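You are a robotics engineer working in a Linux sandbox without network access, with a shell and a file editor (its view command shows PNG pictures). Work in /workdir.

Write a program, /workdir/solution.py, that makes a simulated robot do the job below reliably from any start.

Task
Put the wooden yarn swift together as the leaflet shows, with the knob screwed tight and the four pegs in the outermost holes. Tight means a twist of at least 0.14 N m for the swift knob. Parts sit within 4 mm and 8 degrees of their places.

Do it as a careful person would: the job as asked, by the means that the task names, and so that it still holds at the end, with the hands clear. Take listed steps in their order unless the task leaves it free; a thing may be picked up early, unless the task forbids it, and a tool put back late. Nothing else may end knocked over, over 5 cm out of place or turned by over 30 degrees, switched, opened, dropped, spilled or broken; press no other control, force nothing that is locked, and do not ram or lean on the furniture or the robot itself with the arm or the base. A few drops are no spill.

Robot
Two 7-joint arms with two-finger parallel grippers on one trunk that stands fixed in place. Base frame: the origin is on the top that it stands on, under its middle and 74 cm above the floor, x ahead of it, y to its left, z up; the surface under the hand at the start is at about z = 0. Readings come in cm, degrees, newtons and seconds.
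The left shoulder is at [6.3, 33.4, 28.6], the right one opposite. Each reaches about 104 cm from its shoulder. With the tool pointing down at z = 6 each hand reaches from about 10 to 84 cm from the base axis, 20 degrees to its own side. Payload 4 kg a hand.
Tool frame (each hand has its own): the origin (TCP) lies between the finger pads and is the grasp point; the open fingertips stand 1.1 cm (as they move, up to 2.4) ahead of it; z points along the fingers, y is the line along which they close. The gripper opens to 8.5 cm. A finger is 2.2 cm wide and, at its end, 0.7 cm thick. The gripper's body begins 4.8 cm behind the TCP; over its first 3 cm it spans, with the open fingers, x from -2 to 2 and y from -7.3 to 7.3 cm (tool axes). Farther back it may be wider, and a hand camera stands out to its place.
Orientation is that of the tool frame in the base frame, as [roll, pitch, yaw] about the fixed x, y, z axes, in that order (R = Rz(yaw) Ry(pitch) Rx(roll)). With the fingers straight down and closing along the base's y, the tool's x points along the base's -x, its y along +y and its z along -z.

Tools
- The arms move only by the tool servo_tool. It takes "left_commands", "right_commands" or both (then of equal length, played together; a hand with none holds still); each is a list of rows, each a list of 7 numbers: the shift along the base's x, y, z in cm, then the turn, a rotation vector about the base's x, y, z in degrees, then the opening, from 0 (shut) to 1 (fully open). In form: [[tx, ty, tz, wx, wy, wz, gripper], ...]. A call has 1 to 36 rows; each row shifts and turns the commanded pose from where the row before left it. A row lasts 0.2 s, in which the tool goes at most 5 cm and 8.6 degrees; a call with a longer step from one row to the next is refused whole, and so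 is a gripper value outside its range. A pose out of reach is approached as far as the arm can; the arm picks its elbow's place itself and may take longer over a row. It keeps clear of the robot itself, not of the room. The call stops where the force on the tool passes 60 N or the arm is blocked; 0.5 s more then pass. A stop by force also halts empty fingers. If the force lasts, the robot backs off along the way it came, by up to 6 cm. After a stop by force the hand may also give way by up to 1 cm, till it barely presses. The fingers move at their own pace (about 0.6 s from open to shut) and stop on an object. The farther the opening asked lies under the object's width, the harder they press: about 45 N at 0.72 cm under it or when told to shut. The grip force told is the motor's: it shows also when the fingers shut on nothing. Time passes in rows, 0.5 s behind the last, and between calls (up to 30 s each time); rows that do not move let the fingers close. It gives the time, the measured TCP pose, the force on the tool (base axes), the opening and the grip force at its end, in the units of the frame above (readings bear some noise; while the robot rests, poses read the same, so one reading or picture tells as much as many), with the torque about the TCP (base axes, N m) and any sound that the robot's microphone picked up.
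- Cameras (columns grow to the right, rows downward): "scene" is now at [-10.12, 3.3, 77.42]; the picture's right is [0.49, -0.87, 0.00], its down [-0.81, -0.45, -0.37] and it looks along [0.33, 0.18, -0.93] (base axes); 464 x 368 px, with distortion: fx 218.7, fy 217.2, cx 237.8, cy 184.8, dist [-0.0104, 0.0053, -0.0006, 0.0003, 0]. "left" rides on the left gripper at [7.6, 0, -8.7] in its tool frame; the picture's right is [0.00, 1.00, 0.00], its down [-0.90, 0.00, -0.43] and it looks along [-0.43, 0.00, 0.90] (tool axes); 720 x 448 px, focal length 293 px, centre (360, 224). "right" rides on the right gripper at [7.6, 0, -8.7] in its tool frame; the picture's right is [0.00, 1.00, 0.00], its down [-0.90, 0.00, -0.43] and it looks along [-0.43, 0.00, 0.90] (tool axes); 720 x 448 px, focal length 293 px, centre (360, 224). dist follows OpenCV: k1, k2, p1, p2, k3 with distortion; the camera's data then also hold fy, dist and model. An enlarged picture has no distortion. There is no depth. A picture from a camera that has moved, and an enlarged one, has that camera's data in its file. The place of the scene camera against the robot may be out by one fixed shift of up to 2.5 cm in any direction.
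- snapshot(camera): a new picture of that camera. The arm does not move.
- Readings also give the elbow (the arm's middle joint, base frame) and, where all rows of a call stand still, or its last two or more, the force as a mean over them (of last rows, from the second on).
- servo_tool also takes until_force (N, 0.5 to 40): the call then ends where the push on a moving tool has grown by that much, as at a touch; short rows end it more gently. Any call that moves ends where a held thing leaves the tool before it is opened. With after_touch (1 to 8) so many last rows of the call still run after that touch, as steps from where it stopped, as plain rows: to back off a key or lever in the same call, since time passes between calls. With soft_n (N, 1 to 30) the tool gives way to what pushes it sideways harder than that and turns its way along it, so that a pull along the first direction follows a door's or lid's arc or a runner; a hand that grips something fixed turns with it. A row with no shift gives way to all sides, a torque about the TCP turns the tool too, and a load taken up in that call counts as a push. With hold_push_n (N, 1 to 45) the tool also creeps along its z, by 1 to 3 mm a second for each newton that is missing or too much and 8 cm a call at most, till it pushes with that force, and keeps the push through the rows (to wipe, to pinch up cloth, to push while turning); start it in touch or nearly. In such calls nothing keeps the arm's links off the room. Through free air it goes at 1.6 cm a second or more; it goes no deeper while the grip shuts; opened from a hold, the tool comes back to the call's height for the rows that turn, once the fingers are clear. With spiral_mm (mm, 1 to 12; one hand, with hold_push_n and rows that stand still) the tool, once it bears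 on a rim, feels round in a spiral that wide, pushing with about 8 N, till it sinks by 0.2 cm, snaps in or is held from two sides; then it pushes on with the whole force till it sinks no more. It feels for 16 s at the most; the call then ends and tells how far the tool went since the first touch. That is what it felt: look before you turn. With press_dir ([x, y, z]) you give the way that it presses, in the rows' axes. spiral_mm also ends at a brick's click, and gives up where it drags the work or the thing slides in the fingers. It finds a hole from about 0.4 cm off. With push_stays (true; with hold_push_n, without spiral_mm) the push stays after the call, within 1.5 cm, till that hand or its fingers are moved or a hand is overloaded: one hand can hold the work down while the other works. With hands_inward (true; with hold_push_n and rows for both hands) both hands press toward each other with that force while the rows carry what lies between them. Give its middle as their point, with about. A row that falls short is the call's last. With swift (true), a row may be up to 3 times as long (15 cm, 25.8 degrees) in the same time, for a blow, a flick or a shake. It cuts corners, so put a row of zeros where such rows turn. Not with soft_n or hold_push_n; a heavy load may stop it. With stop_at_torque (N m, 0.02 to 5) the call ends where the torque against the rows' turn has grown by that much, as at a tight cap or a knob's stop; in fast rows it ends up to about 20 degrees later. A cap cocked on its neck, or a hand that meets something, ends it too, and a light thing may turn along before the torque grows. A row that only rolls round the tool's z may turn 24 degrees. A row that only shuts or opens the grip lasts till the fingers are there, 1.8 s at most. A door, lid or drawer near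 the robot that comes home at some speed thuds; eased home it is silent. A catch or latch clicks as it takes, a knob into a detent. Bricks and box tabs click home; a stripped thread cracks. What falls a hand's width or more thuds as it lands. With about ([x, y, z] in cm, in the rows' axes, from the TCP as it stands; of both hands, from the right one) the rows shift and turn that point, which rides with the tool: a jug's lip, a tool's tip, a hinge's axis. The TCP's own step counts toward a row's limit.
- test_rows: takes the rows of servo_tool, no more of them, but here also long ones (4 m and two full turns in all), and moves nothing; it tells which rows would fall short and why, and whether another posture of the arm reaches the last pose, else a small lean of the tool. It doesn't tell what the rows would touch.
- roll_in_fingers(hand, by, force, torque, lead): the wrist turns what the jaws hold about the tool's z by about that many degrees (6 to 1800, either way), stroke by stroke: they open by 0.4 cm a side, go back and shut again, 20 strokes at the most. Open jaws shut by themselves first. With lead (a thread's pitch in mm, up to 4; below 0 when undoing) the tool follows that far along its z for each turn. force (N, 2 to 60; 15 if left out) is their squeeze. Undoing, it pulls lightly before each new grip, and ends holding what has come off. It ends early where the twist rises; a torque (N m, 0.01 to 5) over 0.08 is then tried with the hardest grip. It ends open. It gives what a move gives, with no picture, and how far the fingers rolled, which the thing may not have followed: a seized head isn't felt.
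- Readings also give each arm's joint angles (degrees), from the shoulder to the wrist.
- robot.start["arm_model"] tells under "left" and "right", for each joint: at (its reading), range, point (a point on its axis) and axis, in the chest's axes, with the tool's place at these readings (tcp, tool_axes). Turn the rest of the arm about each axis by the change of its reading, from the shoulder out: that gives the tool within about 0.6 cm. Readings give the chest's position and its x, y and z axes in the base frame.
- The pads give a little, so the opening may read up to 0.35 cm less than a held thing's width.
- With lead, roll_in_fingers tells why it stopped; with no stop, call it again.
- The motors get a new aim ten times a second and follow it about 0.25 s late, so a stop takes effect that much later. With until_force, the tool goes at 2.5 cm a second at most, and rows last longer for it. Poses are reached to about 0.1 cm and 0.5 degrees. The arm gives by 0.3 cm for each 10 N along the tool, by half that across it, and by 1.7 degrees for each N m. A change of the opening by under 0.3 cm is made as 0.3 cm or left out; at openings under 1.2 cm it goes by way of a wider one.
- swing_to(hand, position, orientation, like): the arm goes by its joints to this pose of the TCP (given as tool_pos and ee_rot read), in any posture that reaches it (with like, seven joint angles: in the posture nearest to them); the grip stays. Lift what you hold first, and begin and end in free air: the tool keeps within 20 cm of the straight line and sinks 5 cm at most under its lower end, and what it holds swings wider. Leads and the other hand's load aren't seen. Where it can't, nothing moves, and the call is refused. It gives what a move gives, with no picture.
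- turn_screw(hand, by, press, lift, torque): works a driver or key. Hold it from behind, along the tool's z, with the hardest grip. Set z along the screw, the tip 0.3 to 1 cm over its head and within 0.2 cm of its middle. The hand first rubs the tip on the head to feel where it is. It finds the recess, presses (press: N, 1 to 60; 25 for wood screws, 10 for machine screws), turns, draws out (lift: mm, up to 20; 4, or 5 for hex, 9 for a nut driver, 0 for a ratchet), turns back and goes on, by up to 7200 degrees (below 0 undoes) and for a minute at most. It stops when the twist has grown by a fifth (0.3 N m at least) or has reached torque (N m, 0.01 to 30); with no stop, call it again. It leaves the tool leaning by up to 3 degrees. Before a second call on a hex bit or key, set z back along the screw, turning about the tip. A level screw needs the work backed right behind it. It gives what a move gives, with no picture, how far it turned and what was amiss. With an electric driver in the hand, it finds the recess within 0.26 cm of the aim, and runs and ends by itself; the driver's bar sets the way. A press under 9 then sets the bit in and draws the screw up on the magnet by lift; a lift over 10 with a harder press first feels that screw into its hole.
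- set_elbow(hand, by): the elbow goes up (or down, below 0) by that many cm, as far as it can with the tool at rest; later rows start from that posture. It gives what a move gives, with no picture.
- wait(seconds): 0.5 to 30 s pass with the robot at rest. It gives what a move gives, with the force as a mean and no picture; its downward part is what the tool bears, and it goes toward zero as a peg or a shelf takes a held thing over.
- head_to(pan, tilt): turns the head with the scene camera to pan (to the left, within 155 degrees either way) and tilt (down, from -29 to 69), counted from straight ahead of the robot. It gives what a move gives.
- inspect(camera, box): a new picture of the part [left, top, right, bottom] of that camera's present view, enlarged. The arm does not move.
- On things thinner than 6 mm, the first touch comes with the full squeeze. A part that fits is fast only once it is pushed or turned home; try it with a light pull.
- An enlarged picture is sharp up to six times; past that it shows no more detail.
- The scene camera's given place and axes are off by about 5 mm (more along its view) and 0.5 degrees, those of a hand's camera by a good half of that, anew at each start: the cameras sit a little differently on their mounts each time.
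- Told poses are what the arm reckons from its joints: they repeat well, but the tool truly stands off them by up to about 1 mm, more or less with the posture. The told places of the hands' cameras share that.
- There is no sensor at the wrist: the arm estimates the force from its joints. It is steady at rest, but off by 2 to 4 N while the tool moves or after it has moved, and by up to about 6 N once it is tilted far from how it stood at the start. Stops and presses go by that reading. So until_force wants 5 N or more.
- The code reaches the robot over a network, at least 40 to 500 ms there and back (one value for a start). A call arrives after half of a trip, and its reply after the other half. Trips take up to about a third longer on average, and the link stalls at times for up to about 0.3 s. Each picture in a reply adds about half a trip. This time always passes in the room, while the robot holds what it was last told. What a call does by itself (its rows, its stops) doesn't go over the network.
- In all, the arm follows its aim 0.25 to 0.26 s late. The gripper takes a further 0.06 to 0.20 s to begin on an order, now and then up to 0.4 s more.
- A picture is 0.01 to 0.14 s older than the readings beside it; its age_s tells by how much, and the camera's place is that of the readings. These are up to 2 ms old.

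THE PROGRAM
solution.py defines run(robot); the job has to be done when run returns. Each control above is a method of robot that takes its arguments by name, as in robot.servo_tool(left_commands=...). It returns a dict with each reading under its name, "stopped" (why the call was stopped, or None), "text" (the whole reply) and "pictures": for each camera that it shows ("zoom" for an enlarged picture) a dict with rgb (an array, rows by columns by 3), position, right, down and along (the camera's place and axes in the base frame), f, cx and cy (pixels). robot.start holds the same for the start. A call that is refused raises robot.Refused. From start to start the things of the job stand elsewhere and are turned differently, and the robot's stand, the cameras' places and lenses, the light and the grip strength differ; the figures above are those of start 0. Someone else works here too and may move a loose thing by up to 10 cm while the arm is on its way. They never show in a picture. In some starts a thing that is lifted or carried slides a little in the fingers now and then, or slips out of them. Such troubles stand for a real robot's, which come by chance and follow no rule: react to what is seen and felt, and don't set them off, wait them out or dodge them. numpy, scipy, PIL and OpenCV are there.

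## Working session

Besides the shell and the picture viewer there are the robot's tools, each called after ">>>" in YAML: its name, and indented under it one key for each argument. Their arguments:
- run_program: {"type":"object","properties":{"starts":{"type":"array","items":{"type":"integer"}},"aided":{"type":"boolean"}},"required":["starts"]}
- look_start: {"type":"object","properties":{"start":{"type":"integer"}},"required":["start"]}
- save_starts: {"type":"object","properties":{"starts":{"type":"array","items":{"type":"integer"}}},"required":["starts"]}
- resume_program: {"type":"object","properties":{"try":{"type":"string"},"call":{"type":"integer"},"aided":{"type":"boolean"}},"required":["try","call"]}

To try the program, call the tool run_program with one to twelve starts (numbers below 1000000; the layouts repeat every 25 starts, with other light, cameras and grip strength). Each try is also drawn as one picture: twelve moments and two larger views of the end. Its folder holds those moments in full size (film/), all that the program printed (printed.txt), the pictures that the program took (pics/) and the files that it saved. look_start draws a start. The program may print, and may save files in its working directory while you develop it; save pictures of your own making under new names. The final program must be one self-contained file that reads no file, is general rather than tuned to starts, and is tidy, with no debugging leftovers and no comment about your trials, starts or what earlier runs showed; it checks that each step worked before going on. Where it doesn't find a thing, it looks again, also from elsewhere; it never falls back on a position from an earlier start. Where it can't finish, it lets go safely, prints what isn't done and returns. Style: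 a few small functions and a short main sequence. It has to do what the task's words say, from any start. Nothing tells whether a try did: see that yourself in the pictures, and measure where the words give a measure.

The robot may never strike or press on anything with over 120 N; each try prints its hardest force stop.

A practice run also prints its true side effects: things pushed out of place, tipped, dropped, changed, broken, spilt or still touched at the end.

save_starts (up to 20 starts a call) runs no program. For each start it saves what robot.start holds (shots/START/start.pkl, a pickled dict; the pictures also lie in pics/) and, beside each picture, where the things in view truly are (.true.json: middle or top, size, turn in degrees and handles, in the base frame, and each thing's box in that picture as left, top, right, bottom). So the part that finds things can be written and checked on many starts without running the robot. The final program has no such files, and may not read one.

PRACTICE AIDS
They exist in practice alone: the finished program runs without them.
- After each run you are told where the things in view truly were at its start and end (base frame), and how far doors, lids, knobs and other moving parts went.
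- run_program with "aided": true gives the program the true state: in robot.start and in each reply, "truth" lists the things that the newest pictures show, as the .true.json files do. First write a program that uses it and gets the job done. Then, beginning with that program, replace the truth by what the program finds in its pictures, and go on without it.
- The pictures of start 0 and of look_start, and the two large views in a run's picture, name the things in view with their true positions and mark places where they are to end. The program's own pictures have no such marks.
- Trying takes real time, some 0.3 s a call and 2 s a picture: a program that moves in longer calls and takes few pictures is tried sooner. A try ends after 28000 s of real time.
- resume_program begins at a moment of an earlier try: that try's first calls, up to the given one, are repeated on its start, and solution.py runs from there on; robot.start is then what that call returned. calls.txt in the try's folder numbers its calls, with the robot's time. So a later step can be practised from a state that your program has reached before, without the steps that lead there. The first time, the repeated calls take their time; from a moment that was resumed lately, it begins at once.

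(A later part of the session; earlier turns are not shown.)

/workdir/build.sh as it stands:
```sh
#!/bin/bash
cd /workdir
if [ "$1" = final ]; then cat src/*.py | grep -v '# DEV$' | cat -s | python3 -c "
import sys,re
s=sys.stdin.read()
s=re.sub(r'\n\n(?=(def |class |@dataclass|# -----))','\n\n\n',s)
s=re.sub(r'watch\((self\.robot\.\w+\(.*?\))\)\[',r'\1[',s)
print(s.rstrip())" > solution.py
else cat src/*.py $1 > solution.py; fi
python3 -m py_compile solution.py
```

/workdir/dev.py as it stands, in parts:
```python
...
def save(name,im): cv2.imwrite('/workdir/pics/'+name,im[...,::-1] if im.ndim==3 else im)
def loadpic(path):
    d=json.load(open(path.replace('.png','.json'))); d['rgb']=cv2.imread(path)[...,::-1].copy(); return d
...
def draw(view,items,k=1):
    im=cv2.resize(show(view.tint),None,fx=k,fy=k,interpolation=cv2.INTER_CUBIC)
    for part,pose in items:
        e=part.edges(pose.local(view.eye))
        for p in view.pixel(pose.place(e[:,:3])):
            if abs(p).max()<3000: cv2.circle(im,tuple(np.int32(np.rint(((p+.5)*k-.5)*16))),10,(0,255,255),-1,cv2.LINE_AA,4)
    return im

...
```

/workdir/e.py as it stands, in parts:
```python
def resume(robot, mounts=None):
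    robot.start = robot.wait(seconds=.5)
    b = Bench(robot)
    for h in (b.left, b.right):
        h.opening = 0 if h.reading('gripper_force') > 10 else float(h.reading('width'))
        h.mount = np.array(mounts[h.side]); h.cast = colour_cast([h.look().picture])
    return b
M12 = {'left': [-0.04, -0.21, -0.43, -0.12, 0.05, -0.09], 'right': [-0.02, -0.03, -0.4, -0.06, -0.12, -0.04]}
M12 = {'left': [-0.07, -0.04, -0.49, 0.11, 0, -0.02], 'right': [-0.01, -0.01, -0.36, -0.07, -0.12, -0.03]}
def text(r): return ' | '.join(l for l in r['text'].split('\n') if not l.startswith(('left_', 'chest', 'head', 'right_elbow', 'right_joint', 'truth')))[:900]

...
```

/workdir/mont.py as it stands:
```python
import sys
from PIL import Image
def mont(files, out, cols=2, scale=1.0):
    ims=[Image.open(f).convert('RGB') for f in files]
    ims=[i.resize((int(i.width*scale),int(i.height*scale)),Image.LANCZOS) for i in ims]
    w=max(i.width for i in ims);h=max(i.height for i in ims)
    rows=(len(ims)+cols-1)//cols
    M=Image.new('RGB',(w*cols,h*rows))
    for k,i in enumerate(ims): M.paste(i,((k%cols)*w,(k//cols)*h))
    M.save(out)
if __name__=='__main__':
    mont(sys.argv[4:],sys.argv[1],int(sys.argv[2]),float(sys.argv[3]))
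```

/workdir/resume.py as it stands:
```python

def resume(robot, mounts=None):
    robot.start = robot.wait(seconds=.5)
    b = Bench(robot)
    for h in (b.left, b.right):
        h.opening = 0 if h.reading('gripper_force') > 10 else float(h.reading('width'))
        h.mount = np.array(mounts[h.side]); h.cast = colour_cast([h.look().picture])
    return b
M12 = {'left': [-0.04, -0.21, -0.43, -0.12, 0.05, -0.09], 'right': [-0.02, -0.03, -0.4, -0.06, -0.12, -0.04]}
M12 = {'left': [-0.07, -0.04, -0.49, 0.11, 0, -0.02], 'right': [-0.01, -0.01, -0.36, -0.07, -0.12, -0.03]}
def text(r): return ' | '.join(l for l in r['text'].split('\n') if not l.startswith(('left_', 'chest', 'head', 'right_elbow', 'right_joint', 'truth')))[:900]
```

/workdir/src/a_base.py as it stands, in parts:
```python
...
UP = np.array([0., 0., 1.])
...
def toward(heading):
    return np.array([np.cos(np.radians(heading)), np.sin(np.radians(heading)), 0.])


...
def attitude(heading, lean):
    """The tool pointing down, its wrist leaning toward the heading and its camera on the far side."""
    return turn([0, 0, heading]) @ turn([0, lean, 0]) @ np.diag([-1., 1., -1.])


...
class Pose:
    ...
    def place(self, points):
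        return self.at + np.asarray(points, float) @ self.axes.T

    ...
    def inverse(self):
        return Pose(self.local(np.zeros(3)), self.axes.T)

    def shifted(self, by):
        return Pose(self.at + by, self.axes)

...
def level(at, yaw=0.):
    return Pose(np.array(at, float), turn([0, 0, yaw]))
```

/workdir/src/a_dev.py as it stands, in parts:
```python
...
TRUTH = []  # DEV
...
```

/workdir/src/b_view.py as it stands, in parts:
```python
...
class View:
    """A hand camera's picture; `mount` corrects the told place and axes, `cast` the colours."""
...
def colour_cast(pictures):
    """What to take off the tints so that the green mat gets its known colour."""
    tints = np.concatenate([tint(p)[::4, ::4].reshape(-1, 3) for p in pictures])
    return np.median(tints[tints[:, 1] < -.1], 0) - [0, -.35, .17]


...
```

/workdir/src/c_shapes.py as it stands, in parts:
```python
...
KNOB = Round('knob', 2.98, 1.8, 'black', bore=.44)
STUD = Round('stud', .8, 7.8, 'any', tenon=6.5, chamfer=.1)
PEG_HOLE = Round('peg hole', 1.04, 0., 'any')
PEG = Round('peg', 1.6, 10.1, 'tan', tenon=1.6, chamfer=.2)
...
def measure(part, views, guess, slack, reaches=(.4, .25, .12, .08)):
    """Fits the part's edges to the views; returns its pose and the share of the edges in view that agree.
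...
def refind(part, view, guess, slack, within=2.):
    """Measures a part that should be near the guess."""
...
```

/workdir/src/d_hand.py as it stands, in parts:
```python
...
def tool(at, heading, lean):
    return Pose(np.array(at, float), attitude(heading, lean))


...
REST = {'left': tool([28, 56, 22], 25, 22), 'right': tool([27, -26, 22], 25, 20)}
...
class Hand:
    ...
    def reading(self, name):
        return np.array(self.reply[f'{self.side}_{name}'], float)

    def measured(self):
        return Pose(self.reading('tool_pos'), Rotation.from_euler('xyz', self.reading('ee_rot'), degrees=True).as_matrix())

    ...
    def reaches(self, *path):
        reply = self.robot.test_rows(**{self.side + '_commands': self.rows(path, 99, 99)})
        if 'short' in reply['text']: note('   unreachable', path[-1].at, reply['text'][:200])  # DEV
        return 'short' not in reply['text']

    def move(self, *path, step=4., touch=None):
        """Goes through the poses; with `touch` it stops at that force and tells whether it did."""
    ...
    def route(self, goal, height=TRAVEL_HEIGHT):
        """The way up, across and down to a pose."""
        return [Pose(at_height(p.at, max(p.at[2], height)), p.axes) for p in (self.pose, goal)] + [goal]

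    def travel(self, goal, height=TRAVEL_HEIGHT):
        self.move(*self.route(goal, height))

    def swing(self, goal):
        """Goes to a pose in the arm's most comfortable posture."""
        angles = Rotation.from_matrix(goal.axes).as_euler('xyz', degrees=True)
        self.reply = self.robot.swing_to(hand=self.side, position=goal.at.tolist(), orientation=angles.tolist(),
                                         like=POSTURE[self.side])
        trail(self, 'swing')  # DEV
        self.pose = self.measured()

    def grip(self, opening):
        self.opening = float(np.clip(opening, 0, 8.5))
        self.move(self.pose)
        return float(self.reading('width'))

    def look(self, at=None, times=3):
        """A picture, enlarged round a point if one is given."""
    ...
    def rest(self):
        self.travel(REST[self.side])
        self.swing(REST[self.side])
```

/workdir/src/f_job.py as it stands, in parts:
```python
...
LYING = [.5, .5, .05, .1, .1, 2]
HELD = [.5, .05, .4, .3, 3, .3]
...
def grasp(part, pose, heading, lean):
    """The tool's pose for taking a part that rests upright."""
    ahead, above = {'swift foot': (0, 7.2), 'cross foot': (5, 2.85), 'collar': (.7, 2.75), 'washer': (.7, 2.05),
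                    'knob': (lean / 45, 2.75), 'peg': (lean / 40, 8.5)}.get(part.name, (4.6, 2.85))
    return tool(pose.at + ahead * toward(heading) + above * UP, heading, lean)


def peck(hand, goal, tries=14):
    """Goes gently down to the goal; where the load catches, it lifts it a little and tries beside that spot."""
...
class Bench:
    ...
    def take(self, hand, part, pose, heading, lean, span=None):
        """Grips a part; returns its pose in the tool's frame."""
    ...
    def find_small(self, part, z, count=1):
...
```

```bash
cd /workdir && tail -14 runs/017_start12/calls.txt | cut -c1-200; cat > exp.py <<'E'

def yaws(hand):
    hand.look(); return [(t['name'][-5:], t['yaw'], t['centre'], t['tilt']) for t in TRUTH if t['name'] in ('swift knob', 'swift foot')]
def run(robot):
    b = resume(robot, M12); hand = b.right
    print(yaws(hand), hand.measured().at, hand.reading('joint angles'))
    hand.pose = hand.measured()
    hand.move(tool([17.66, 15.85, 9.55], 170, 0), step=1)
    hand.grip(0)
    r = robot.servo_tool(right_commands=[[0]*7]*8, hold_push_n=15); print(text(r))
    for k in range(16):
        r = hand.reply = robot.servo_tool(right_commands=[[0,0,0,0,0,-2,0]]*3+[[0]*7]*2, hold_push_n=15)
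        print(k, r['right_tool_pos'], r['right_ee_rot'], r['right_wrist_force'], r['right_ft_torque'], r['stopped'], [(k,v) for k,v in r.items() if 'sound' in k or 'hear' in k or 'micro' in k], yaws(hand) if k%2 else '')
E
cat resume.py exp.py > e.py && ./build.sh e.py
```

```text
175 327.2 s servo_tool
176 329.8 s servo_tool
177 330.0 s inspect
178 331.2 s servo_tool
179 334.0 s servo_tool
180 334.2 s inspect
181 400.5 s roll_in_fingers
182 400.7 s inspect
183 460.9 s roll_in_fingers
184 461.1 s inspect
185 521.8 s roll_in_fingers
186 522.0 s inspect
187 592.3 s roll_in_fingers
188 592.5 s inspect
```

>>> resume_program:
  try: "017_start12"
  call: 188
  aided: true

```text
start 12: the program ran to its end; ended at 629 s after 31 calls; force stops 0; side effects: swift arm1 is still touched; swift knob is still touched; picture: runs/018_start12/film.png
truly, at the start (base frame, cm): swift foot middle [16.3, 14.7, 3.9], turned -92.0 degrees; cross foot middle [19.2, 44.0, 1.9], turned 2.0 degrees; swift arm middle [18.9, 51.0, 1.7], turned 2.0 degrees; swift arm middle [18.7, 57.6, 1.7], turned 2.0 degrees; wooden collar middle [10.3, -8.3, 3.2], turned -103.0 degrees; nylon washer middle [9.5, -16.3, 3.2], turned -103.0 degrees; yarn peg middle [22.5, -11.1, 5.6], turned -103.0 degrees; yarn peg middle [27.8, -12.3, 5.6], turned -103.0 degrees; yarn peg middle [20.7, -18.9, 5.6], turned -103.0 degrees; yarn peg middle [26.0, -20.1, 5.6], turned -103.0 degrees; swift knob middle [16.5, -10.2, 3.0], turned -103.0 degrees; yarn swift leaflet middle [52.7, 13.7, 13.3], turned -77.0 degrees; long parts board middle [19.0, 50.6, 0.4], turned -88.0 degrees; peg rack board middle [17.7, -14.1, 1.5], turned -103.0 degrees
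truly, at the end (base frame, cm): swift foot middle [17.6, 16.2, 3.9], turned 122.0 degrees; cross foot middle [17.6, 16.2, 1.1], turned -147.0 degrees; swift arm middle [17.5, 16.2, 5.8], turned -128.0 degrees; swift arm middle [17.5, 16.2, 5.8], turned -37.0 degrees; wooden collar middle [17.6, 16.2, 3.3], turned 106.0 degrees; swift knob middle [17.6, 16.3, 7.7], turned -148.0 degrees; long parts board middle [19.0, 50.6, 0.4], turned -88.0 degrees; peg rack board middle [17.7, -14.1, 1.5], turned -103.0 degrees; yarn swift leaflet middle [52.7, 13.7, 13.3], turned -77.0 degrees
0)] [17.59 15.76  9.82] [ 73.8  38.9  -4.6  92.2   4.2  48.9 -53.4]
clock: 599.9 | right_tool_pos: [17.69, 15.86, 9.56] | right_ee_rot: [-179.9, -0.2, -9.8] | right_wrist_force: [0.8, -6.3, 15.1] | right_mean force: [0.93, -5.92, 13.83] | right_ft_torque: [-0.07, 0.22, 0.02] | right_width: 3.0 | right_gripper_force: 35.9 | right joints allow a turn about the tool's z of: [120.0, -310.0]
0 [17.68, 16.07, 9.51] [-179.5, 0.0, -15.5] [2.0, -3.4, 14.5] [-0.48, 0.31, 0.42] None [] 
1 [17.69, 16.06, 9.33] [-179.7, 0.0, -22.1] [1.3, -2.1, 13.7] [-0.11, 0.35, 0.19] None [] [(' foot', 125.0, [17.6, 16.1, 3.9], 0), (' knob', -145.0, [17.6, 16.1, 7.7], 0)]
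2 [17.69, 16.07, 9.15] [-179.8, -0.2, -27.8] [1.5, -3.3, 15.0] [-0.37, 0.07, 0.02] None [] 
3 [17.66, 16.05, 9.04] [-179.5, 0.1, -33.8] [2.4, -0.4, 12.9] [-0.44, 0.54, 0.33] None [] [(' foot', 125.0, [17.6, 16.1, 3.9], 0), (' knob', -145.0, [17.6, 16.1, 7.7], 0)]
4 [17.69, 16.03, 9.01] [-179.7, -0.1, -39.2] [2.1, -3.4, 15.6] [-0.05, 0.41, 0.43] None [] 
5 [17.69, 16.07, 9.03] [-179.7, 0.1, -44.8] [1.5, -2.7, 14.6] [-0.43, 0.33, 0.57] None [] [(' foot', 124.0, [17.6, 16.2, 3.9], 0), (' knob', -146.0, [17.6, 16.2, 7.7], 0)]
6 [17.68, 16.07, 9.03] [-179.8, 0.1, -51.2] [0.9, -0.3, 13.4] [-0.32, 0.23, 0.59] None [] 
7 [17.69, 16.05, 9.03] [-179.8, 0.2, -57.2] [-0.7, -2.1, 14.4] [-0.04, -0.01, 0.57] None [] [(' foot', 123.0, [17.6, 16.2, 3.9], 0), (' knob', -147.0, [17.6, 16.2, 7.7], 0)]
8 [17.67, 16.03, 9.03] [-179.7, 0.3, -63.4] [1.4, -3.7, 15.3] [-0.15, 0.31, 0.35] None [] 
9 [17.65, 16.05, 9.03] [-179.8, 0.1, -69.2] [2.6, -5.7, 16.3] [-0.17, 0.53, 0.62] None [] [(' foot', 123.0, [17.6, 16.2, 3.9], 0), (' knob', -147.0, [17.6, 16.2, 7.7], 0)]
10 [17.63, 16.06, 9.03] [-179.8, 0.3, -74.8] [1.7, -2.0, 13.7] [-0.26, 0.27, 0.81] None [] 
11 [17.61, 16.09, 9.03] [-179.8, 0.4, -81.1] [0.7, -3.9, 14.9] [0.11, 0.26, 0.51] None [] [(' foot', 122.0, [17.6, 16.2, 3.9], 0), (' knob', -148.0, [17.6, 16.2, 7.7], 0)]
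12 [17.61, 16.13, 9.02] [-180.0, 0.3, -87.3] [-0.2, -1.4, 14.0] [-0.21, 0.22, 0.41] None [] 
13 [17.61, 16.12, 9.02] [-180.0, 0.4, -93.5] [2.0, 0.6, 13.9] [-0.11, 0.49, 0.43] None [] [(' foot', 122.0, [17.6, 16.2, 3.9], 0), (' knob', -148.0, [17.6, 16.2, 7.7], 0)]
14 [17.6, 16.12, 9.02] [179.9, 0.4, -99.4] [1.3, -0.3, 15.0] [-0.29, 0.44, 0.48] None [] 
15 [17.58, 16.1, 9.01] [180.0, 0.3, -104.7] [0.1, -1.5, 14.8] [-0.21, 0.45, 0.45] None [] [(' foot', 122.0, [17.6, 16.2, 3.9], 0), (' knob', -148.0, [17.6, 16.3, 7.7], 0)]
```

```bash
cd /workdir
cat > exp.py <<'E'

def yaws(hand):
    hand.look(); return [(t['name'][-5:], t['yaw'], t['centre'], t['tilt']) for t in TRUTH if t['name'] in ('swift knob', 'swift foot', 'swift arm')]
def run(robot):
    b = resume(robot, M12); hand = b.right; part = KNOB
    b.foot = level([17.74, 15.72, 0], -90)
    held = b.take(hand, KNOB, b.find_small(KNOB, 2.1)[0], 5, 15)
    spot = level([29, 2, 0], 45)
    hand.travel(spot.shifted(1.2 * UP) @ held.inverse(), 16)
    held = hand.pose.inverse() @ refind(KNOB, hand.look(spot.at, 2), hand.pose @ held, [.5, .05, .3, .3, 1, .3])
    hand.move(spot.shifted(-.1 * UP) @ held.inverse(), step=.15, touch=6)
    hand.grip(5)
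    hand.move(hand.pose.shifted(4.5 * UP), grasp(KNOB, spot, 45, 0).shifted(4.5 * UP))
    pose = refind(KNOB, hand.look(), spot, LYING); pose = level(pose.at, 45)
    hand.move(grasp(KNOB, pose, 45, 0).shifted(.15 * UP), step=.5, touch=10); hand.grip(0)
    held = hand.pose.inverse() @ pose
    above = level(b.foot.at + 9.3 * UP, 45)
    hand.travel(above.shifted(1.5 * toward(45)) @ held.inverse(), 13)
    view = hand.look(above.at + [.7, .7, 1], 2.5)
    held = view.tool.inverse() @ refind(KNOB, view, view.tool @ held, [.5, .05, .3, .3, 1, .3]); print('held', held.at)
    stud = refind(STUD, view, level(b.foot.at), [.3, .3, .02, .1, .1, .1], within=.8)
    L = b.left; L.opening = 0
    axes = attitude(b.foot.yaw + 110, 42)
    corner = b.foot.place([-11.5, 2.45, 1.8])
    stop = Pose(corner - axes @ [1.1, .7, 2.4], axes)
    print('stop', stop.at, L.reaches(*L.route(stop.shifted(1.5 * toward(20)), 15), stop))
    L.travel(stop.shifted(1.5 * toward(20) + UP), 15); L.move(stop, step=.5)
    L.look()
    base = level(stud.at, 45) @ held.inverse()
    hand.move(base.shifted(9.3 * UP), base.shifted(8.2 * UP))
    print(hand.move(base.shifted(6.7 * UP), step=.08, touch=5), (hand.measured() @ held).at)
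    for k in range(6):
        r = hand.reply = robot.roll_in_fingers(hand='right', by=1800, force=20, torque=.25, lead=1.25)
        print(text(r)); print(yaws(hand))
        if r['stopped']: break
    robot.snapshot(camera='scene')
E
cat resume.py exp.py > e.py && ./build.sh e.py
```

```text
(no output)
```

>>> resume_program:
  try: "014_start12"
  call: 155
  aided: true

```text
start 12: the program ran to its end; ended at 517 s after 35 calls; force stops 0; side effects: none; picture: runs/019_start12/film.png
truly, at the start (base frame, cm): swift foot middle [16.3, 14.7, 3.9], turned -92.0 degrees; cross foot middle [19.2, 44.0, 1.9], turned 2.0 degrees; swift arm middle [18.9, 51.0, 1.7], turned 2.0 degrees; swift arm middle [18.7, 57.6, 1.7], turned 2.0 degrees; wooden collar middle [10.3, -8.3, 3.2], turned -103.0 degrees; nylon washer middle [9.5, -16.3, 3.2], turned -103.0 degrees; yarn peg middle [22.5, -11.1, 5.6], turned -103.0 degrees; yarn peg middle [27.8, -12.3, 5.6], turned -103.0 degrees; yarn peg middle [20.7, -18.9, 5.6], turned -103.0 degrees; yarn peg middle [26.0, -20.1, 5.6], turned -103.0 degrees; swift knob middle [16.5, -10.2, 3.0], turned -103.0 degrees; yarn swift leaflet middle [52.7, 13.7, 13.3], turned -77.0 degrees; long parts board middle [19.0, 50.6, 0.4], turned -88.0 degrees; peg rack board middle [17.7, -14.1, 1.5], turned -103.0 degrees
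truly, at the end (base frame, cm): swift foot middle [17.3, 15.7, 3.9], turned -94.0 degrees; cross foot middle [17.3, 15.7, 1.1], turned -4.0 degrees; swift arm middle [17.3, 15.6, 5.8], turned -94.0 degrees; swift arm middle [17.3, 15.6, 5.8], turned -5.0 degrees; wooden collar middle [17.3, 15.7, 3.3], turned -118.0 degrees; nylon washer middle [17.3, 15.7, 4.6], turned -107.0 degrees; yarn peg middle [22.5, -11.1, 5.6], turned -103.0 degrees; yarn peg middle [27.8, -12.3, 5.6], turned -103.0 degrees; yarn peg middle [20.7, -18.9, 5.6], turned -103.0 degrees; yarn peg middle [26.0, -20.1, 5.6], turned -103.0 degrees; swift knob middle [17.3, 15.7, 7.7], turned -64.0 degrees; long parts board middle [19.0, 50.6, 0.4], turned -88.0 degrees; peg rack board middle [17.7, -14.1, 1.5], turned -103.0 degrees; yarn swift leaflet middle [52.7, 13.7, 13.3], turned -77.0 degrees
held [-0.02  0.07  3.08]
stop [22.71 27.39  2.85] True
True [17.78 15.77  7.44]
clock: 406.1 | right_tool_pos: [17.73, 15.83, 10.14] | right_ee_rot: [-179.5, 0.1, -85.3] | right_wrist_force: [1.6, 1.0, -1.0] | right_mean force: [1.59, 0.99, -0.9] | right_ft_torque: [-0.18, 0.19, -0.04] | right_width: 4.49 | right_gripper_force: 0.1 | fingers rolled: 1030.0 | strokes: 6
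[(' foot', -92.0, [17.7, 15.7, 3.9], 0), ('t arm', -92.0, [17.7, 15.8, 5.8], 0), ('t arm', -2.0, [17.7, 15.8, 5.8], 180), (' knob', -10.0, [17.7, 15.7, 8.1], 0)]
clock: 466.3 | right_tool_pos: [17.75, 15.71, 9.9] | right_ee_rot: [179.9, 0.2, -105.1] | right_wrist_force: [1.9, -0.5, -0.2] | right_mean force: [1.95, -0.16, -0.22] | right_ft_torque: [0.12, 0.17, -0.07] | right_width: 4.49 | right_gripper_force: 0.0 | fingers rolled: 740.0 | strokes: 5
[(' foot', -92.0, [17.7, 15.7, 3.9], 0), ('t arm', -92.0, [17.7, 15.7, 5.8], 0), ('t arm', -2.0, [17.7, 15.7, 5.8], 180), (' knob', -30.0, [17.7, 15.7, 7.8], 0)]
clock: 516.5 | right_tool_pos: [17.47, 15.74, 9.85] | right_ee_rot: [179.7, 0.1, 38.4] | right_wrist_force: [1.2, 0.0, -2.1] | right_mean force: [1.12, 0.0, -1.99] | right_ft_torque: [-0.16, 0.23, 0.05] | right_width: 4.49 | right_gripper_force: 0.0 | fingers rolled: 373.0 | strokes: 5 | stopped: the twist at the wrist rose to the torque asked for
[(' foot', -94.0, [17.3, 15.7, 3.9], 0), ('t arm', -94.0, [17.3, 15.6, 5.8], 0), ('t arm', -5.0, [17.3, 15.6, 5.8], 180), (' knob', -64.0, [17.3, 15.7, 7.7], 0)]
```

```bash
cd /workdir && ls runs/019_start12/film runs/019_start12/pics | tr '\n' ' '; tail -3 runs/019_start12/calls.txt; cat > exp.py <<'E'

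def pegs(): return [(t['centre'], t['tilt'], t['foot_top_z']) for t in TRUTH if 'peg' in t['name'] and 'rack' not in t['name']]
def run(robot):
    b = resume(robot, M12); hand = b.right
    b.foot = level([17.3, 15.7, 0], -94)
    hand.move(hand.pose.shifted(8 * UP)); hand.rest()
    L = b.left; L.move(L.pose.shifted(2 * toward(20) + UP)); L.rest()
    found = b.find_small(PEG, .5, 4)
    held = b.take(hand, PEG, found[0], 45, 15)
    hand.move(hand.pose.shifted(3 * UP), step=1)
    hand.look(); print(pegs())
    hole = level(b.foot.place([18, 0, 6.7]), 45)
    for aside in (0, 2):
        hand.travel(hole.shifted(1.5 * UP + aside * toward(45)) @ held.inverse(), 21 if not aside else 0)
        hand.look(); hand.look(hole.at + 4 * UP, 2); hand.look(hole.at + 1 * UP, 5); print(pegs())
E
cat resume.py exp.py > e.py && ./build.sh e.py
```

```text
runs/019_start12/film: 00_297s.png 01_316s.png 02_316s.png 03_333s.png 04_406s.png 05_406s.png 06_466s.png 07_466s.png 08_516s.png 09_517s.png 10_517s.png 11_517s.png  runs/019_start12/pics: 190_left.json 190_left.png 191_right.json 191_right.png 193_right.json 193_right.png 195_right.json 195_right.png 197_right.json 197_right.png 203_zoom.json 203_zoom.png 207_right.json 207_right.png 211_zoom.json 211_zoom.png 216_left.json 216_left.png 221_right.json 221_right.png 224_right.json 224_right.png 227_right.json 227_right.png 228_scene.json 228_scene.png 188 516.5 s roll_in_fingers
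189 516.7 s snapshot
190 516.9 s snapshot
```

>>> resume_program:
  try: "019_start12"
  call: 190
  aided: true

```text
start 12: the program ran to its end; ended at 552 s after 28 calls; force stops 0; side effects: swift peg3 is still touched; picture: runs/020_start12/film.png
truly, at the start (base frame, cm): swift foot middle [16.3, 14.7, 3.9], turned -92.0 degrees; cross foot middle [19.2, 44.0, 1.9], turned 2.0 degrees; swift arm middle [18.9, 51.0, 1.7], turned 2.0 degrees; swift arm middle [18.7, 57.6, 1.7], turned 2.0 degrees; wooden collar middle [10.3, -8.3, 3.2], turned -103.0 degrees; nylon washer middle [9.5, -16.3, 3.2], turned -103.0 degrees; yarn peg middle [22.5, -11.1, 5.6], turned -103.0 degrees; yarn peg middle [27.8, -12.3, 5.6], turned -103.0 degrees; yarn peg middle [20.7, -18.9, 5.6], turned -103.0 degrees; yarn peg middle [26.0, -20.1, 5.6], turned -103.0 degrees; swift knob middle [16.5, -10.2, 3.0], turned -103.0 degrees; yarn swift leaflet middle [52.7, 13.7, 13.3], turned -77.0 degrees; long parts board middle [19.0, 50.6, 0.4], turned -88.0 degrees; peg rack board middle [17.7, -14.1, 1.5], turned -103.0 degrees
truly, at the end (base frame, cm): swift foot middle [17.3, 15.7, 3.9], turned -94.0 degrees; cross foot middle [17.3, 15.7, 1.1], turned -4.0 degrees; swift arm middle [17.3, 15.6, 5.8], turned -94.0 degrees; swift arm middle [17.3, 15.6, 5.8], turned -5.0 degrees; wooden collar middle [17.3, 15.7, 3.3], turned -118.0 degrees; nylon washer middle [17.3, 15.7, 4.6], turned -107.0 degrees; yarn peg middle [22.4, -11.1, 5.6], turned -103.0 degrees; yarn peg middle [27.8, -12.3, 5.6], turned -103.0 degrees; yarn peg middle [20.6, -18.8, 5.6], turned -103.0 degrees; yarn peg middle [17.3, -0.9, 13.2], turned -103.0 degrees; swift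 knob middle [17.3, 15.7, 7.7], turned -64.0 degrees; peg rack board middle [17.6, -14.1, 1.5], turned -103.0 degrees; long parts board middle [19.0, 50.6, 0.4], turned -88.0 degrees; yarn swift leaflet middle [52.7, 13.7, 13.3], turned -77.0 degrees
[([22.4, -11.1, 5.6], 0, [0.5, 10.6]), ([27.8, -12.3, 5.6], 0, [0.5, 10.6]), ([20.6, -18.8, 5.6], 0, [0.5, 10.6]), ([25.9, -20.0, 8.5], 0, [3.5, 13.6])]
[([22.4, -11.1, 5.6], 0, [0.5, 10.6]), ([27.8, -12.3, 5.6], 0, [0.5, 10.6]), ([20.6, -18.8, 5.6], 0, [0.5, 10.6]), ([15.9, -2.3, 13.2], 0, [8.2, 18.3])]
[([22.4, -11.1, 5.6], 0, [0.5, 10.6]), ([27.8, -12.3, 5.6], 0, [0.5, 10.6]), ([20.6, -18.8, 5.6], 0, [0.5, 10.6]), ([17.3, -0.9, 13.2], 0, [8.2, 18.3])]
```

View /workdir/runs/019_start12/film.png

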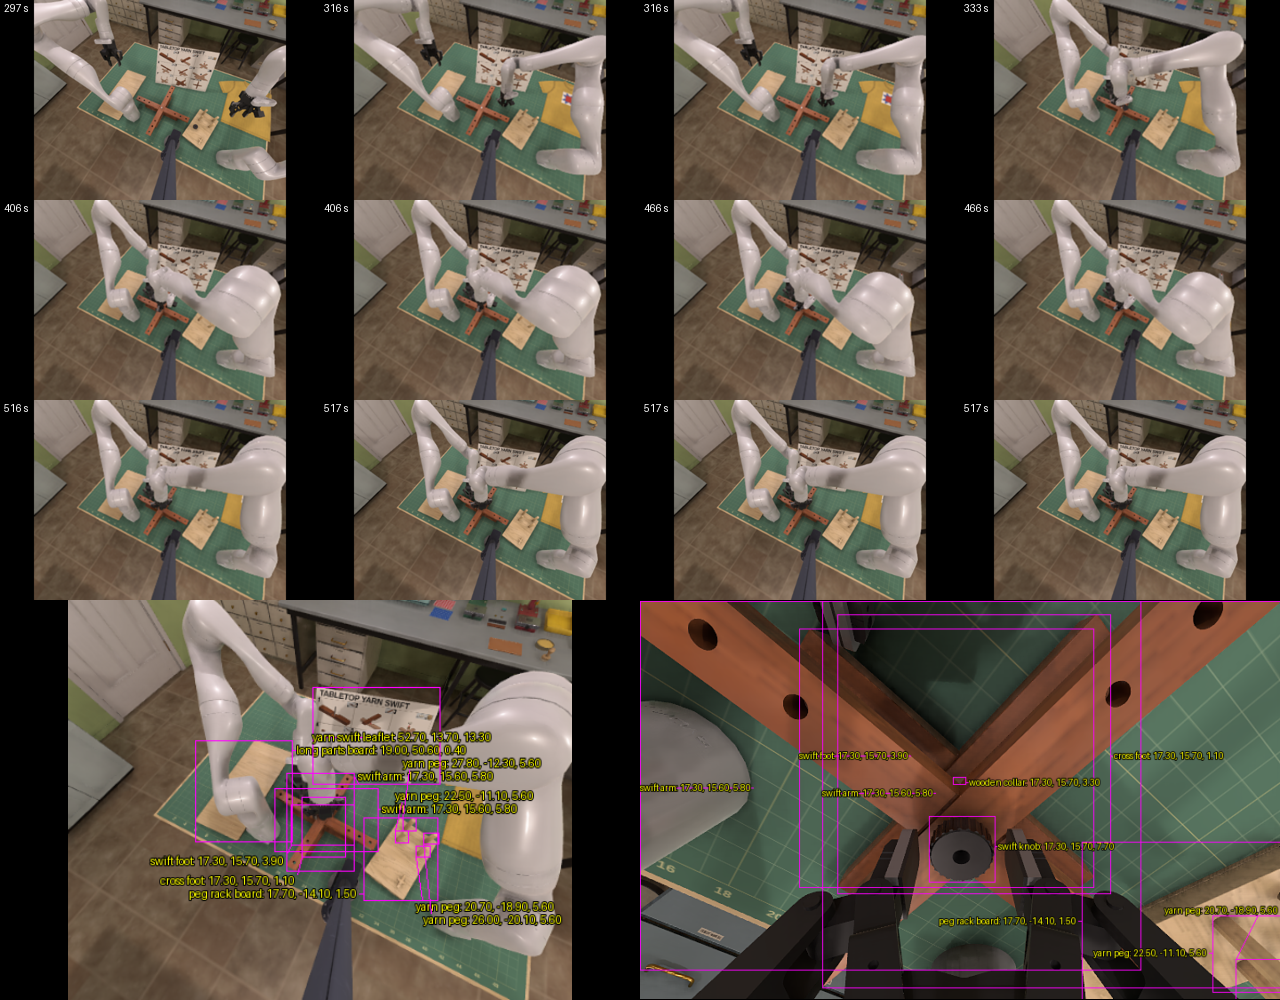

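```bash
cd /workdir && grep -v "^      [.(]" runs/020_start12/log.txt; python3 mont.py pics/m.png 2 1 $(ls runs/020_start12/pics/*.png | tail -6)
```

```text
found peg [(np.float32(0.94), array([ 26. , -20. ,   0.5])), (np.float32(0.87), array([ 20.6, -18.8,   0.5])), (np.float32(0.72), array([ 22.4, -11. ,   0.5])), (np.float32(0.47), array([ 27.8, -12.1,   0.5]))]
   refind peg [ 26.05 -19.96   0.5 ] yaw -0.0 tilt 0.0 0.57 0.68 [0.05 0.04 0.  ] | true [26.0, -20.1, 5.6] yaw -103.0 tilt 0 z [0.5, 10.6]
```

View /workdir/pics/m.png

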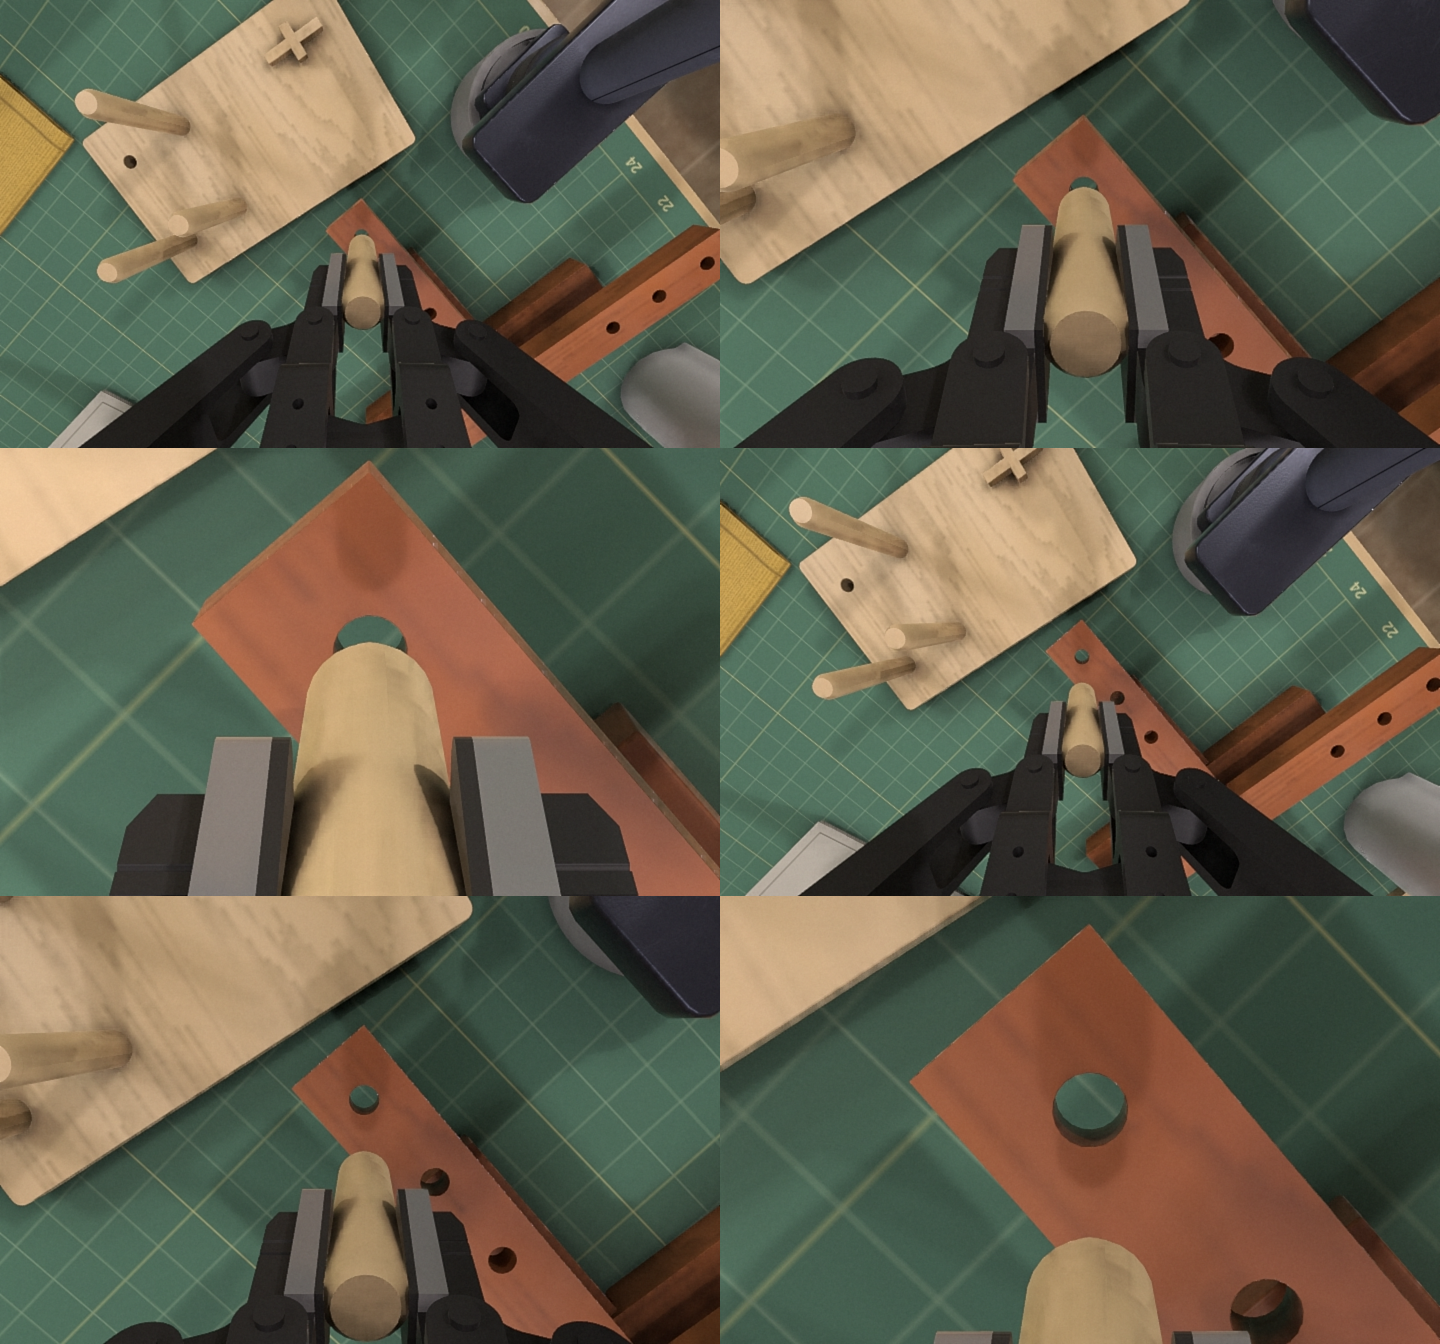

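```bash
cd /workdir && ls runs/020_start12/pics/*.png | tail -6; cat > t8.py <<'E'
from dev import *
import glob
fs=sorted(glob.glob('runs/020_start12/pics/*.png'))[-6:]
M=np.array([-0.01, -0.01, -0.36, -0.07, -0.12, -0.03])
g=colour_cast([loadpic(fs[0])])
held=tool([0,0,8.5]+15/40*toward(45),45,15).inverse()@level([0,0,0],45)
ims=[]
for f in fs:
    v=View(loadpic(f),M,g); guess=v.tool@held
    p,s=measure(PEG,[v],guess,[.5,.05,.4,.3,3,.3],reaches=(.3,.15,.08,.05))
    print(f[-14:],guess.at,p.at,p.place([0,0,10.1]),round(p.tilt,2),round(s,2),(v.tool.inverse()@p).at)
    ims.append(draw(v,[(PEG,p)],2))
save('m.png',np.hstack([ims[4][440:896,500:950],ims[2][300:756,500:950],ims[5][440:896,500:950]]))
E
python3 t8.py
```

```text
runs/020_start12/pics/252_right.png
runs/020_start12/pics/253_zoom.png
runs/020_start12/pics/254_zoom.png
runs/020_start12/pics/256_right.png
runs/020_start12/pics/257_zoom.png
runs/020_start12/pics/258_zoom.png
/252_right.png [16.01 -2.16  8.2 ] [15.89 -2.21  8.25] [15.88 -2.19 18.35] 0.11 0.9 [-1.71  0.05  8.3 ]
s/253_zoom.png [16.01 -2.17  8.21] [15.9  -2.19  8.19] [15.9  -2.17 18.29] 0.13 0.95 [-1.76  0.06  8.35]
s/254_zoom.png [16.03 -2.17  8.22] [15.84 -2.26  8.31] [16.16 -1.89 18.4 ] 2.73 1.0 [-1.64  0.07  8.27]
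/256_right.png [17.45 -0.76  8.2 ] [17.33 -0.81  8.24] [17.32 -0.78 18.34] 0.16 0.92 [-1.71  0.04  8.3 ]
s/257_zoom.png [17.45 -0.77  8.21] [17.34 -0.79  8.21] [17.32 -0.77 18.31] 0.14 0.95 [-1.75  0.06  8.34]
s/258_zoom.png [17.45 -0.77  8.21] [17.34 -0.76  8.2 ] [17.31 -0.79 18.3 ] 0.23 1.0 [-1.77  0.08  8.34]
```

View /workdir/pics/m.png

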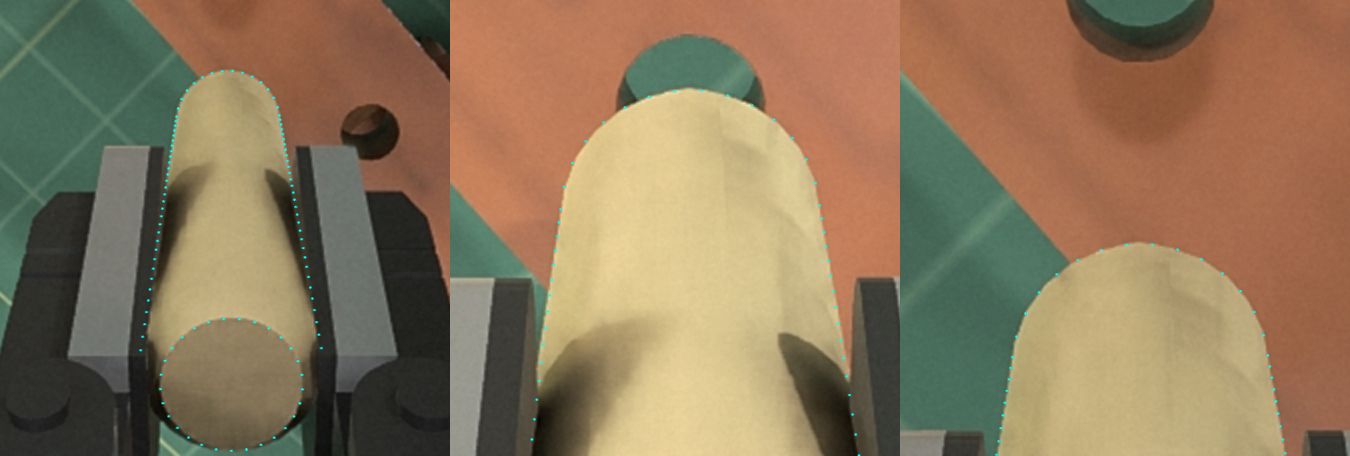

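```bash
cd /workdir && tail -2 runs/020_start12/calls.txt; cat > exp.py <<'E'

def pegs(): return [(t['centre'], t['tilt'], t['foot_top_z']) for t in TRUTH if ('peg' in t['name'] and 'rack' not in t['name'] and t['centre'][2] > 8) or 'arm' in t['name']]
def run(robot):
    b = resume(robot, M12); hand = b.right
    b.foot = level([17.3, 15.7, 0], -94)
    held = tool([0,0,8.5]+15/40*toward(45),45,15).inverse()@level([0,0,0],45)
    for k, (a, heading) in enumerate(((0, 45), (90, 45), (180, -20), (270, 20))):
        if k:
            found = b.find_small(PEG, .5, 4)
            held = b.take(hand, PEG, found[0], 45, 15)
            hand.move(hand.pose.shifted(3 * UP), step=1)
        hole = level(b.foot.place(18 * toward(a) + 6.7 * UP), heading)
        goal = hole.shifted(1.5 * UP + 2 * toward(heading)) @ held.inverse()
        print('reach', hand.reaches(*hand.route(goal, 26)))
        hand.travel(goal, 26 if k else 0)
        view = hand.look(hole.at + 5 * UP + toward(heading), 2)
        held = view.tool.inverse() @ refind(PEG, view, view.tool @ held, HELD)
        hole = level(refind(PEG_HOLE, view, hole, [.3, .3, .03, .1, .1, .1], within=1.5).at, heading)
        base = hole @ held.inverse()
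        hand.move(base.shifted(1.2 * UP), base.shifted(.4 * UP), step=1)
        print('peck', peck(hand, base.shifted(-1. * UP)), (hand.measured() @ held).at, hand.reading('wrist_force'))
        print('down', hand.move(base.shifted(-2.2 * UP), step=.1, touch=8), (hand.measured() @ held).at, hand.reading('wrist_force'))
        hand.look(); print(pegs())
        hand.grip(3.4); hand.move(hand.pose.shifted(6 * UP)); hand.look(); print(pegs())
        hand.travel(REST['right'], 26); hand.swing(REST['right'])
E
cat resume.py exp.py > e.py && ./build.sh e.py
```

```text
217 551.5 s inspect
218 551.7 s inspect
```

>>> resume_program:
  try: "020_start12"
  call: 218
  aided: true

```text
start 12: the program crashed; ended at 695 s after 95 calls; force stops 0; side effects: none; picture: runs/021_start12/film.png
truly, at the start (base frame, cm): swift foot middle [16.3, 14.7, 3.9], turned -92.0 degrees; cross foot middle [19.2, 44.0, 1.9], turned 2.0 degrees; swift arm middle [18.9, 51.0, 1.7], turned 2.0 degrees; swift arm middle [18.7, 57.6, 1.7], turned 2.0 degrees; wooden collar middle [10.3, -8.3, 3.2], turned -103.0 degrees; nylon washer middle [9.5, -16.3, 3.2], turned -103.0 degrees; yarn peg middle [22.5, -11.1, 5.6], turned -103.0 degrees; yarn peg middle [27.8, -12.3, 5.6], turned -103.0 degrees; yarn peg middle [20.7, -18.9, 5.6], turned -103.0 degrees; yarn peg middle [26.0, -20.1, 5.6], turned -103.0 degrees; swift knob middle [16.5, -10.2, 3.0], turned -103.0 degrees; yarn swift leaflet middle [52.7, 13.7, 13.3], turned -77.0 degrees; long parts board middle [19.0, 50.6, 0.4], turned -88.0 degrees; peg rack board middle [17.7, -14.1, 1.5], turned -103.0 degrees
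truly, at the end (base frame, cm): swift foot middle [17.3, 15.7, 3.9], turned -94.0 degrees; cross foot middle [17.3, 15.7, 1.1], turned -4.0 degrees; swift arm middle [17.3, 15.7, 5.8], turned -94.0 degrees; swift arm middle [17.3, 15.7, 5.8], turned -4.0 degrees; yarn peg middle [22.3, -11.0, 5.6], turned -103.0 degrees; yarn peg middle [27.7, -12.2, 5.6], turned -103.0 degrees; yarn peg middle [35.9, 15.2, 11.7], turned -102.0 degrees; yarn peg middle [12.7, 0.5, 0.8], turned -2.0 degrees; swift knob middle [17.3, 15.7, 7.7], turned -64.0 degrees; peg rack board middle [17.6, -14.0, 1.5], turned -103.0 degrees; long parts board middle [19.0, 50.6, 0.4], turned -88.0 degrees; yarn swift leaflet middle [52.7, 13.7, 13.3], turned -77.0 degrees; yellow t-shirt middle [52.1, -42.2, -0.1], its own corners (two of the hem, then the upper outer ends) [[28.9, -25.9, 0.2], [28.9, -59.2, 0.2], [63.3, -60.4, -8.7], [63.6, -17.3, 0.3]], the middle of its top edge [72.4, -42.5, 0.2], 100% lying open
reach True
peck False [16.09 -2.17  6.09] [ 1.4 -0.1  1.9]
down True [16.06 -2.15  5.94] [ 2.3 -0.5  4.6]
[([17.3, 15.6, 5.9], 5, [3.2, 8.6]), ([17.3, 15.7, 5.9], 175, [4.8, 7.0]), ([16.7, -1.7, 10.3], 2, [5.2, 15.4])]
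[([17.3, 15.7, 5.8], 0, [4.9, 6.7]), ([17.3, 15.7, 5.8], 180, [4.9, 6.7])]
reach True
peck False [35.39 14.84  6.13] [1.5 1.2 3.8]
down True [35.41 14.86  6.01] [2.  0.9 3.3]
[([17.4, 15.7, 5.9], 5, [4.8, 7.0]), ([17.4, 15.7, 5.9], 175, [3.2, 8.6]), ([36.0, 15.2, 10.2], 1, [5.1, 15.3])]
[([17.3, 15.7, 5.8], 0, [4.9, 6.7]), ([17.3, 15.7, 5.8], 180, [4.9, 6.7]), ([35.9, 15.2, 11.7], 0, [6.7, 16.8])]
Traceback (most recent call last):
  File "solution.py", line 763, in run
    held = b.take(hand, PEG, found[0], 45, 15)
  File "solution.py", line 647, in take
    pose = refind(part, hand.look(), pose, LYING)
  File "solution.py", line 427, in refind
    raise Trouble(f'the {part.name} is not where it should be')
<run_path>.Trouble: the peg is not where it should be
```

```bash
cd /workdir && grep -v "^      [.(]" runs/021_start12/log.txt; ls runs/021_start12/*.jpg runs/021_start12/pics/*.png | tr '\n' ' '; python3 mont.py pics/m.png 2 1 runs/021_start12/ov001.jpg runs/021_start12/ov003.jpg runs/021_start12/ov004.jpg  $(ls runs/021_start12/pics/*.png | sed -n 4p)
```

```text
   refind peg [16.91 -1.14  8.8 ] yaw 45.0 tilt 1.9 0.67 0.38 [-0.61 -0.42  0.61] | true [17.4, -0.9, 13.2] yaw -103.0 tilt 0 z [8.2, 18.3]
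   refind peg hole [15.92 -2.18  6.7 ] yaw 45.0 tilt 0.0 0.97 1.0 [-0.12  0.08  0.  ] 
found peg [(np.float32(0.93), array([ 20.6, -18.7,   0.5])), (np.float32(0.81), array([ 22.4, -11. ,   0.5])), (np.float32(0.41), array([ 21. , -14.3,   0.5])), (np.float32(0.33), array([  9.4, -13.8,   0.5]))]
   refind peg [ 20.61 -18.69   0.5 ] yaw 0.0 tilt 0.0 0.55 0.82 [0.01 0.01 0.  ] | true [20.6, -18.8, 5.6] yaw -103.0 tilt 0 z [0.5, 10.6]
   refind peg [36.11 15.71  9.13] yaw 45.1 tilt 1.3 0.63 0.57 [-0.6  -0.33  0.89] | true [36.6, 15.9, 13.3] yaw -103.0 tilt 0 z [8.3, 18.4]
   refind peg hole [35.28 14.7   6.7 ] yaw 45.0 tilt 0.0 0.98 1.0 [0.02 0.25 0.  ] 
found peg [(np.float32(0.75), array([ 22.3, -10.9,   0.5])), (np.float32(0.39), array([ 24.9, -15.3,   0.5])), (np.float32(0.36), array([ 20.9, -14.4,   0.5])), (np.float32(0.33), array([  9.3, -13.8,   0.5]))]
   refind peg [ 22.19 -10.74   0.5 ] yaw 0.0 tilt 0.0 0.52 0.25 [-0.11  0.16 -0.  ] | true [22.3, -11.0, 5.6] yaw -103.0 tilt 0 z [0.5, 10.6]
runs/021_start12/ov001.jpg runs/021_start12/ov002.jpg runs/021_start12/ov003.jpg runs/021_start12/ov004.jpg runs/021_start12/pics/260_zoom.png runs/021_start12/pics/262_left.png runs/021_start12/pics/263_right.png runs/021_start12/pics/266_zoom.png runs/021_start12/pics/297_right.png runs/021_start12/pics/301_right.png runs/021_start12/pics/305_right.png runs/021_start12/pics/307_right.png runs/021_start12/pics/309_right.png runs/021_start12/pics/316_zoom.png runs/021_start12/pics/348_right.png runs/021_start12/pics/351_right.png runs/021_start12/pics/355_right.png runs/021_start12/pics/357_right.png runs/021_start12/pics/359_right.png 
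```

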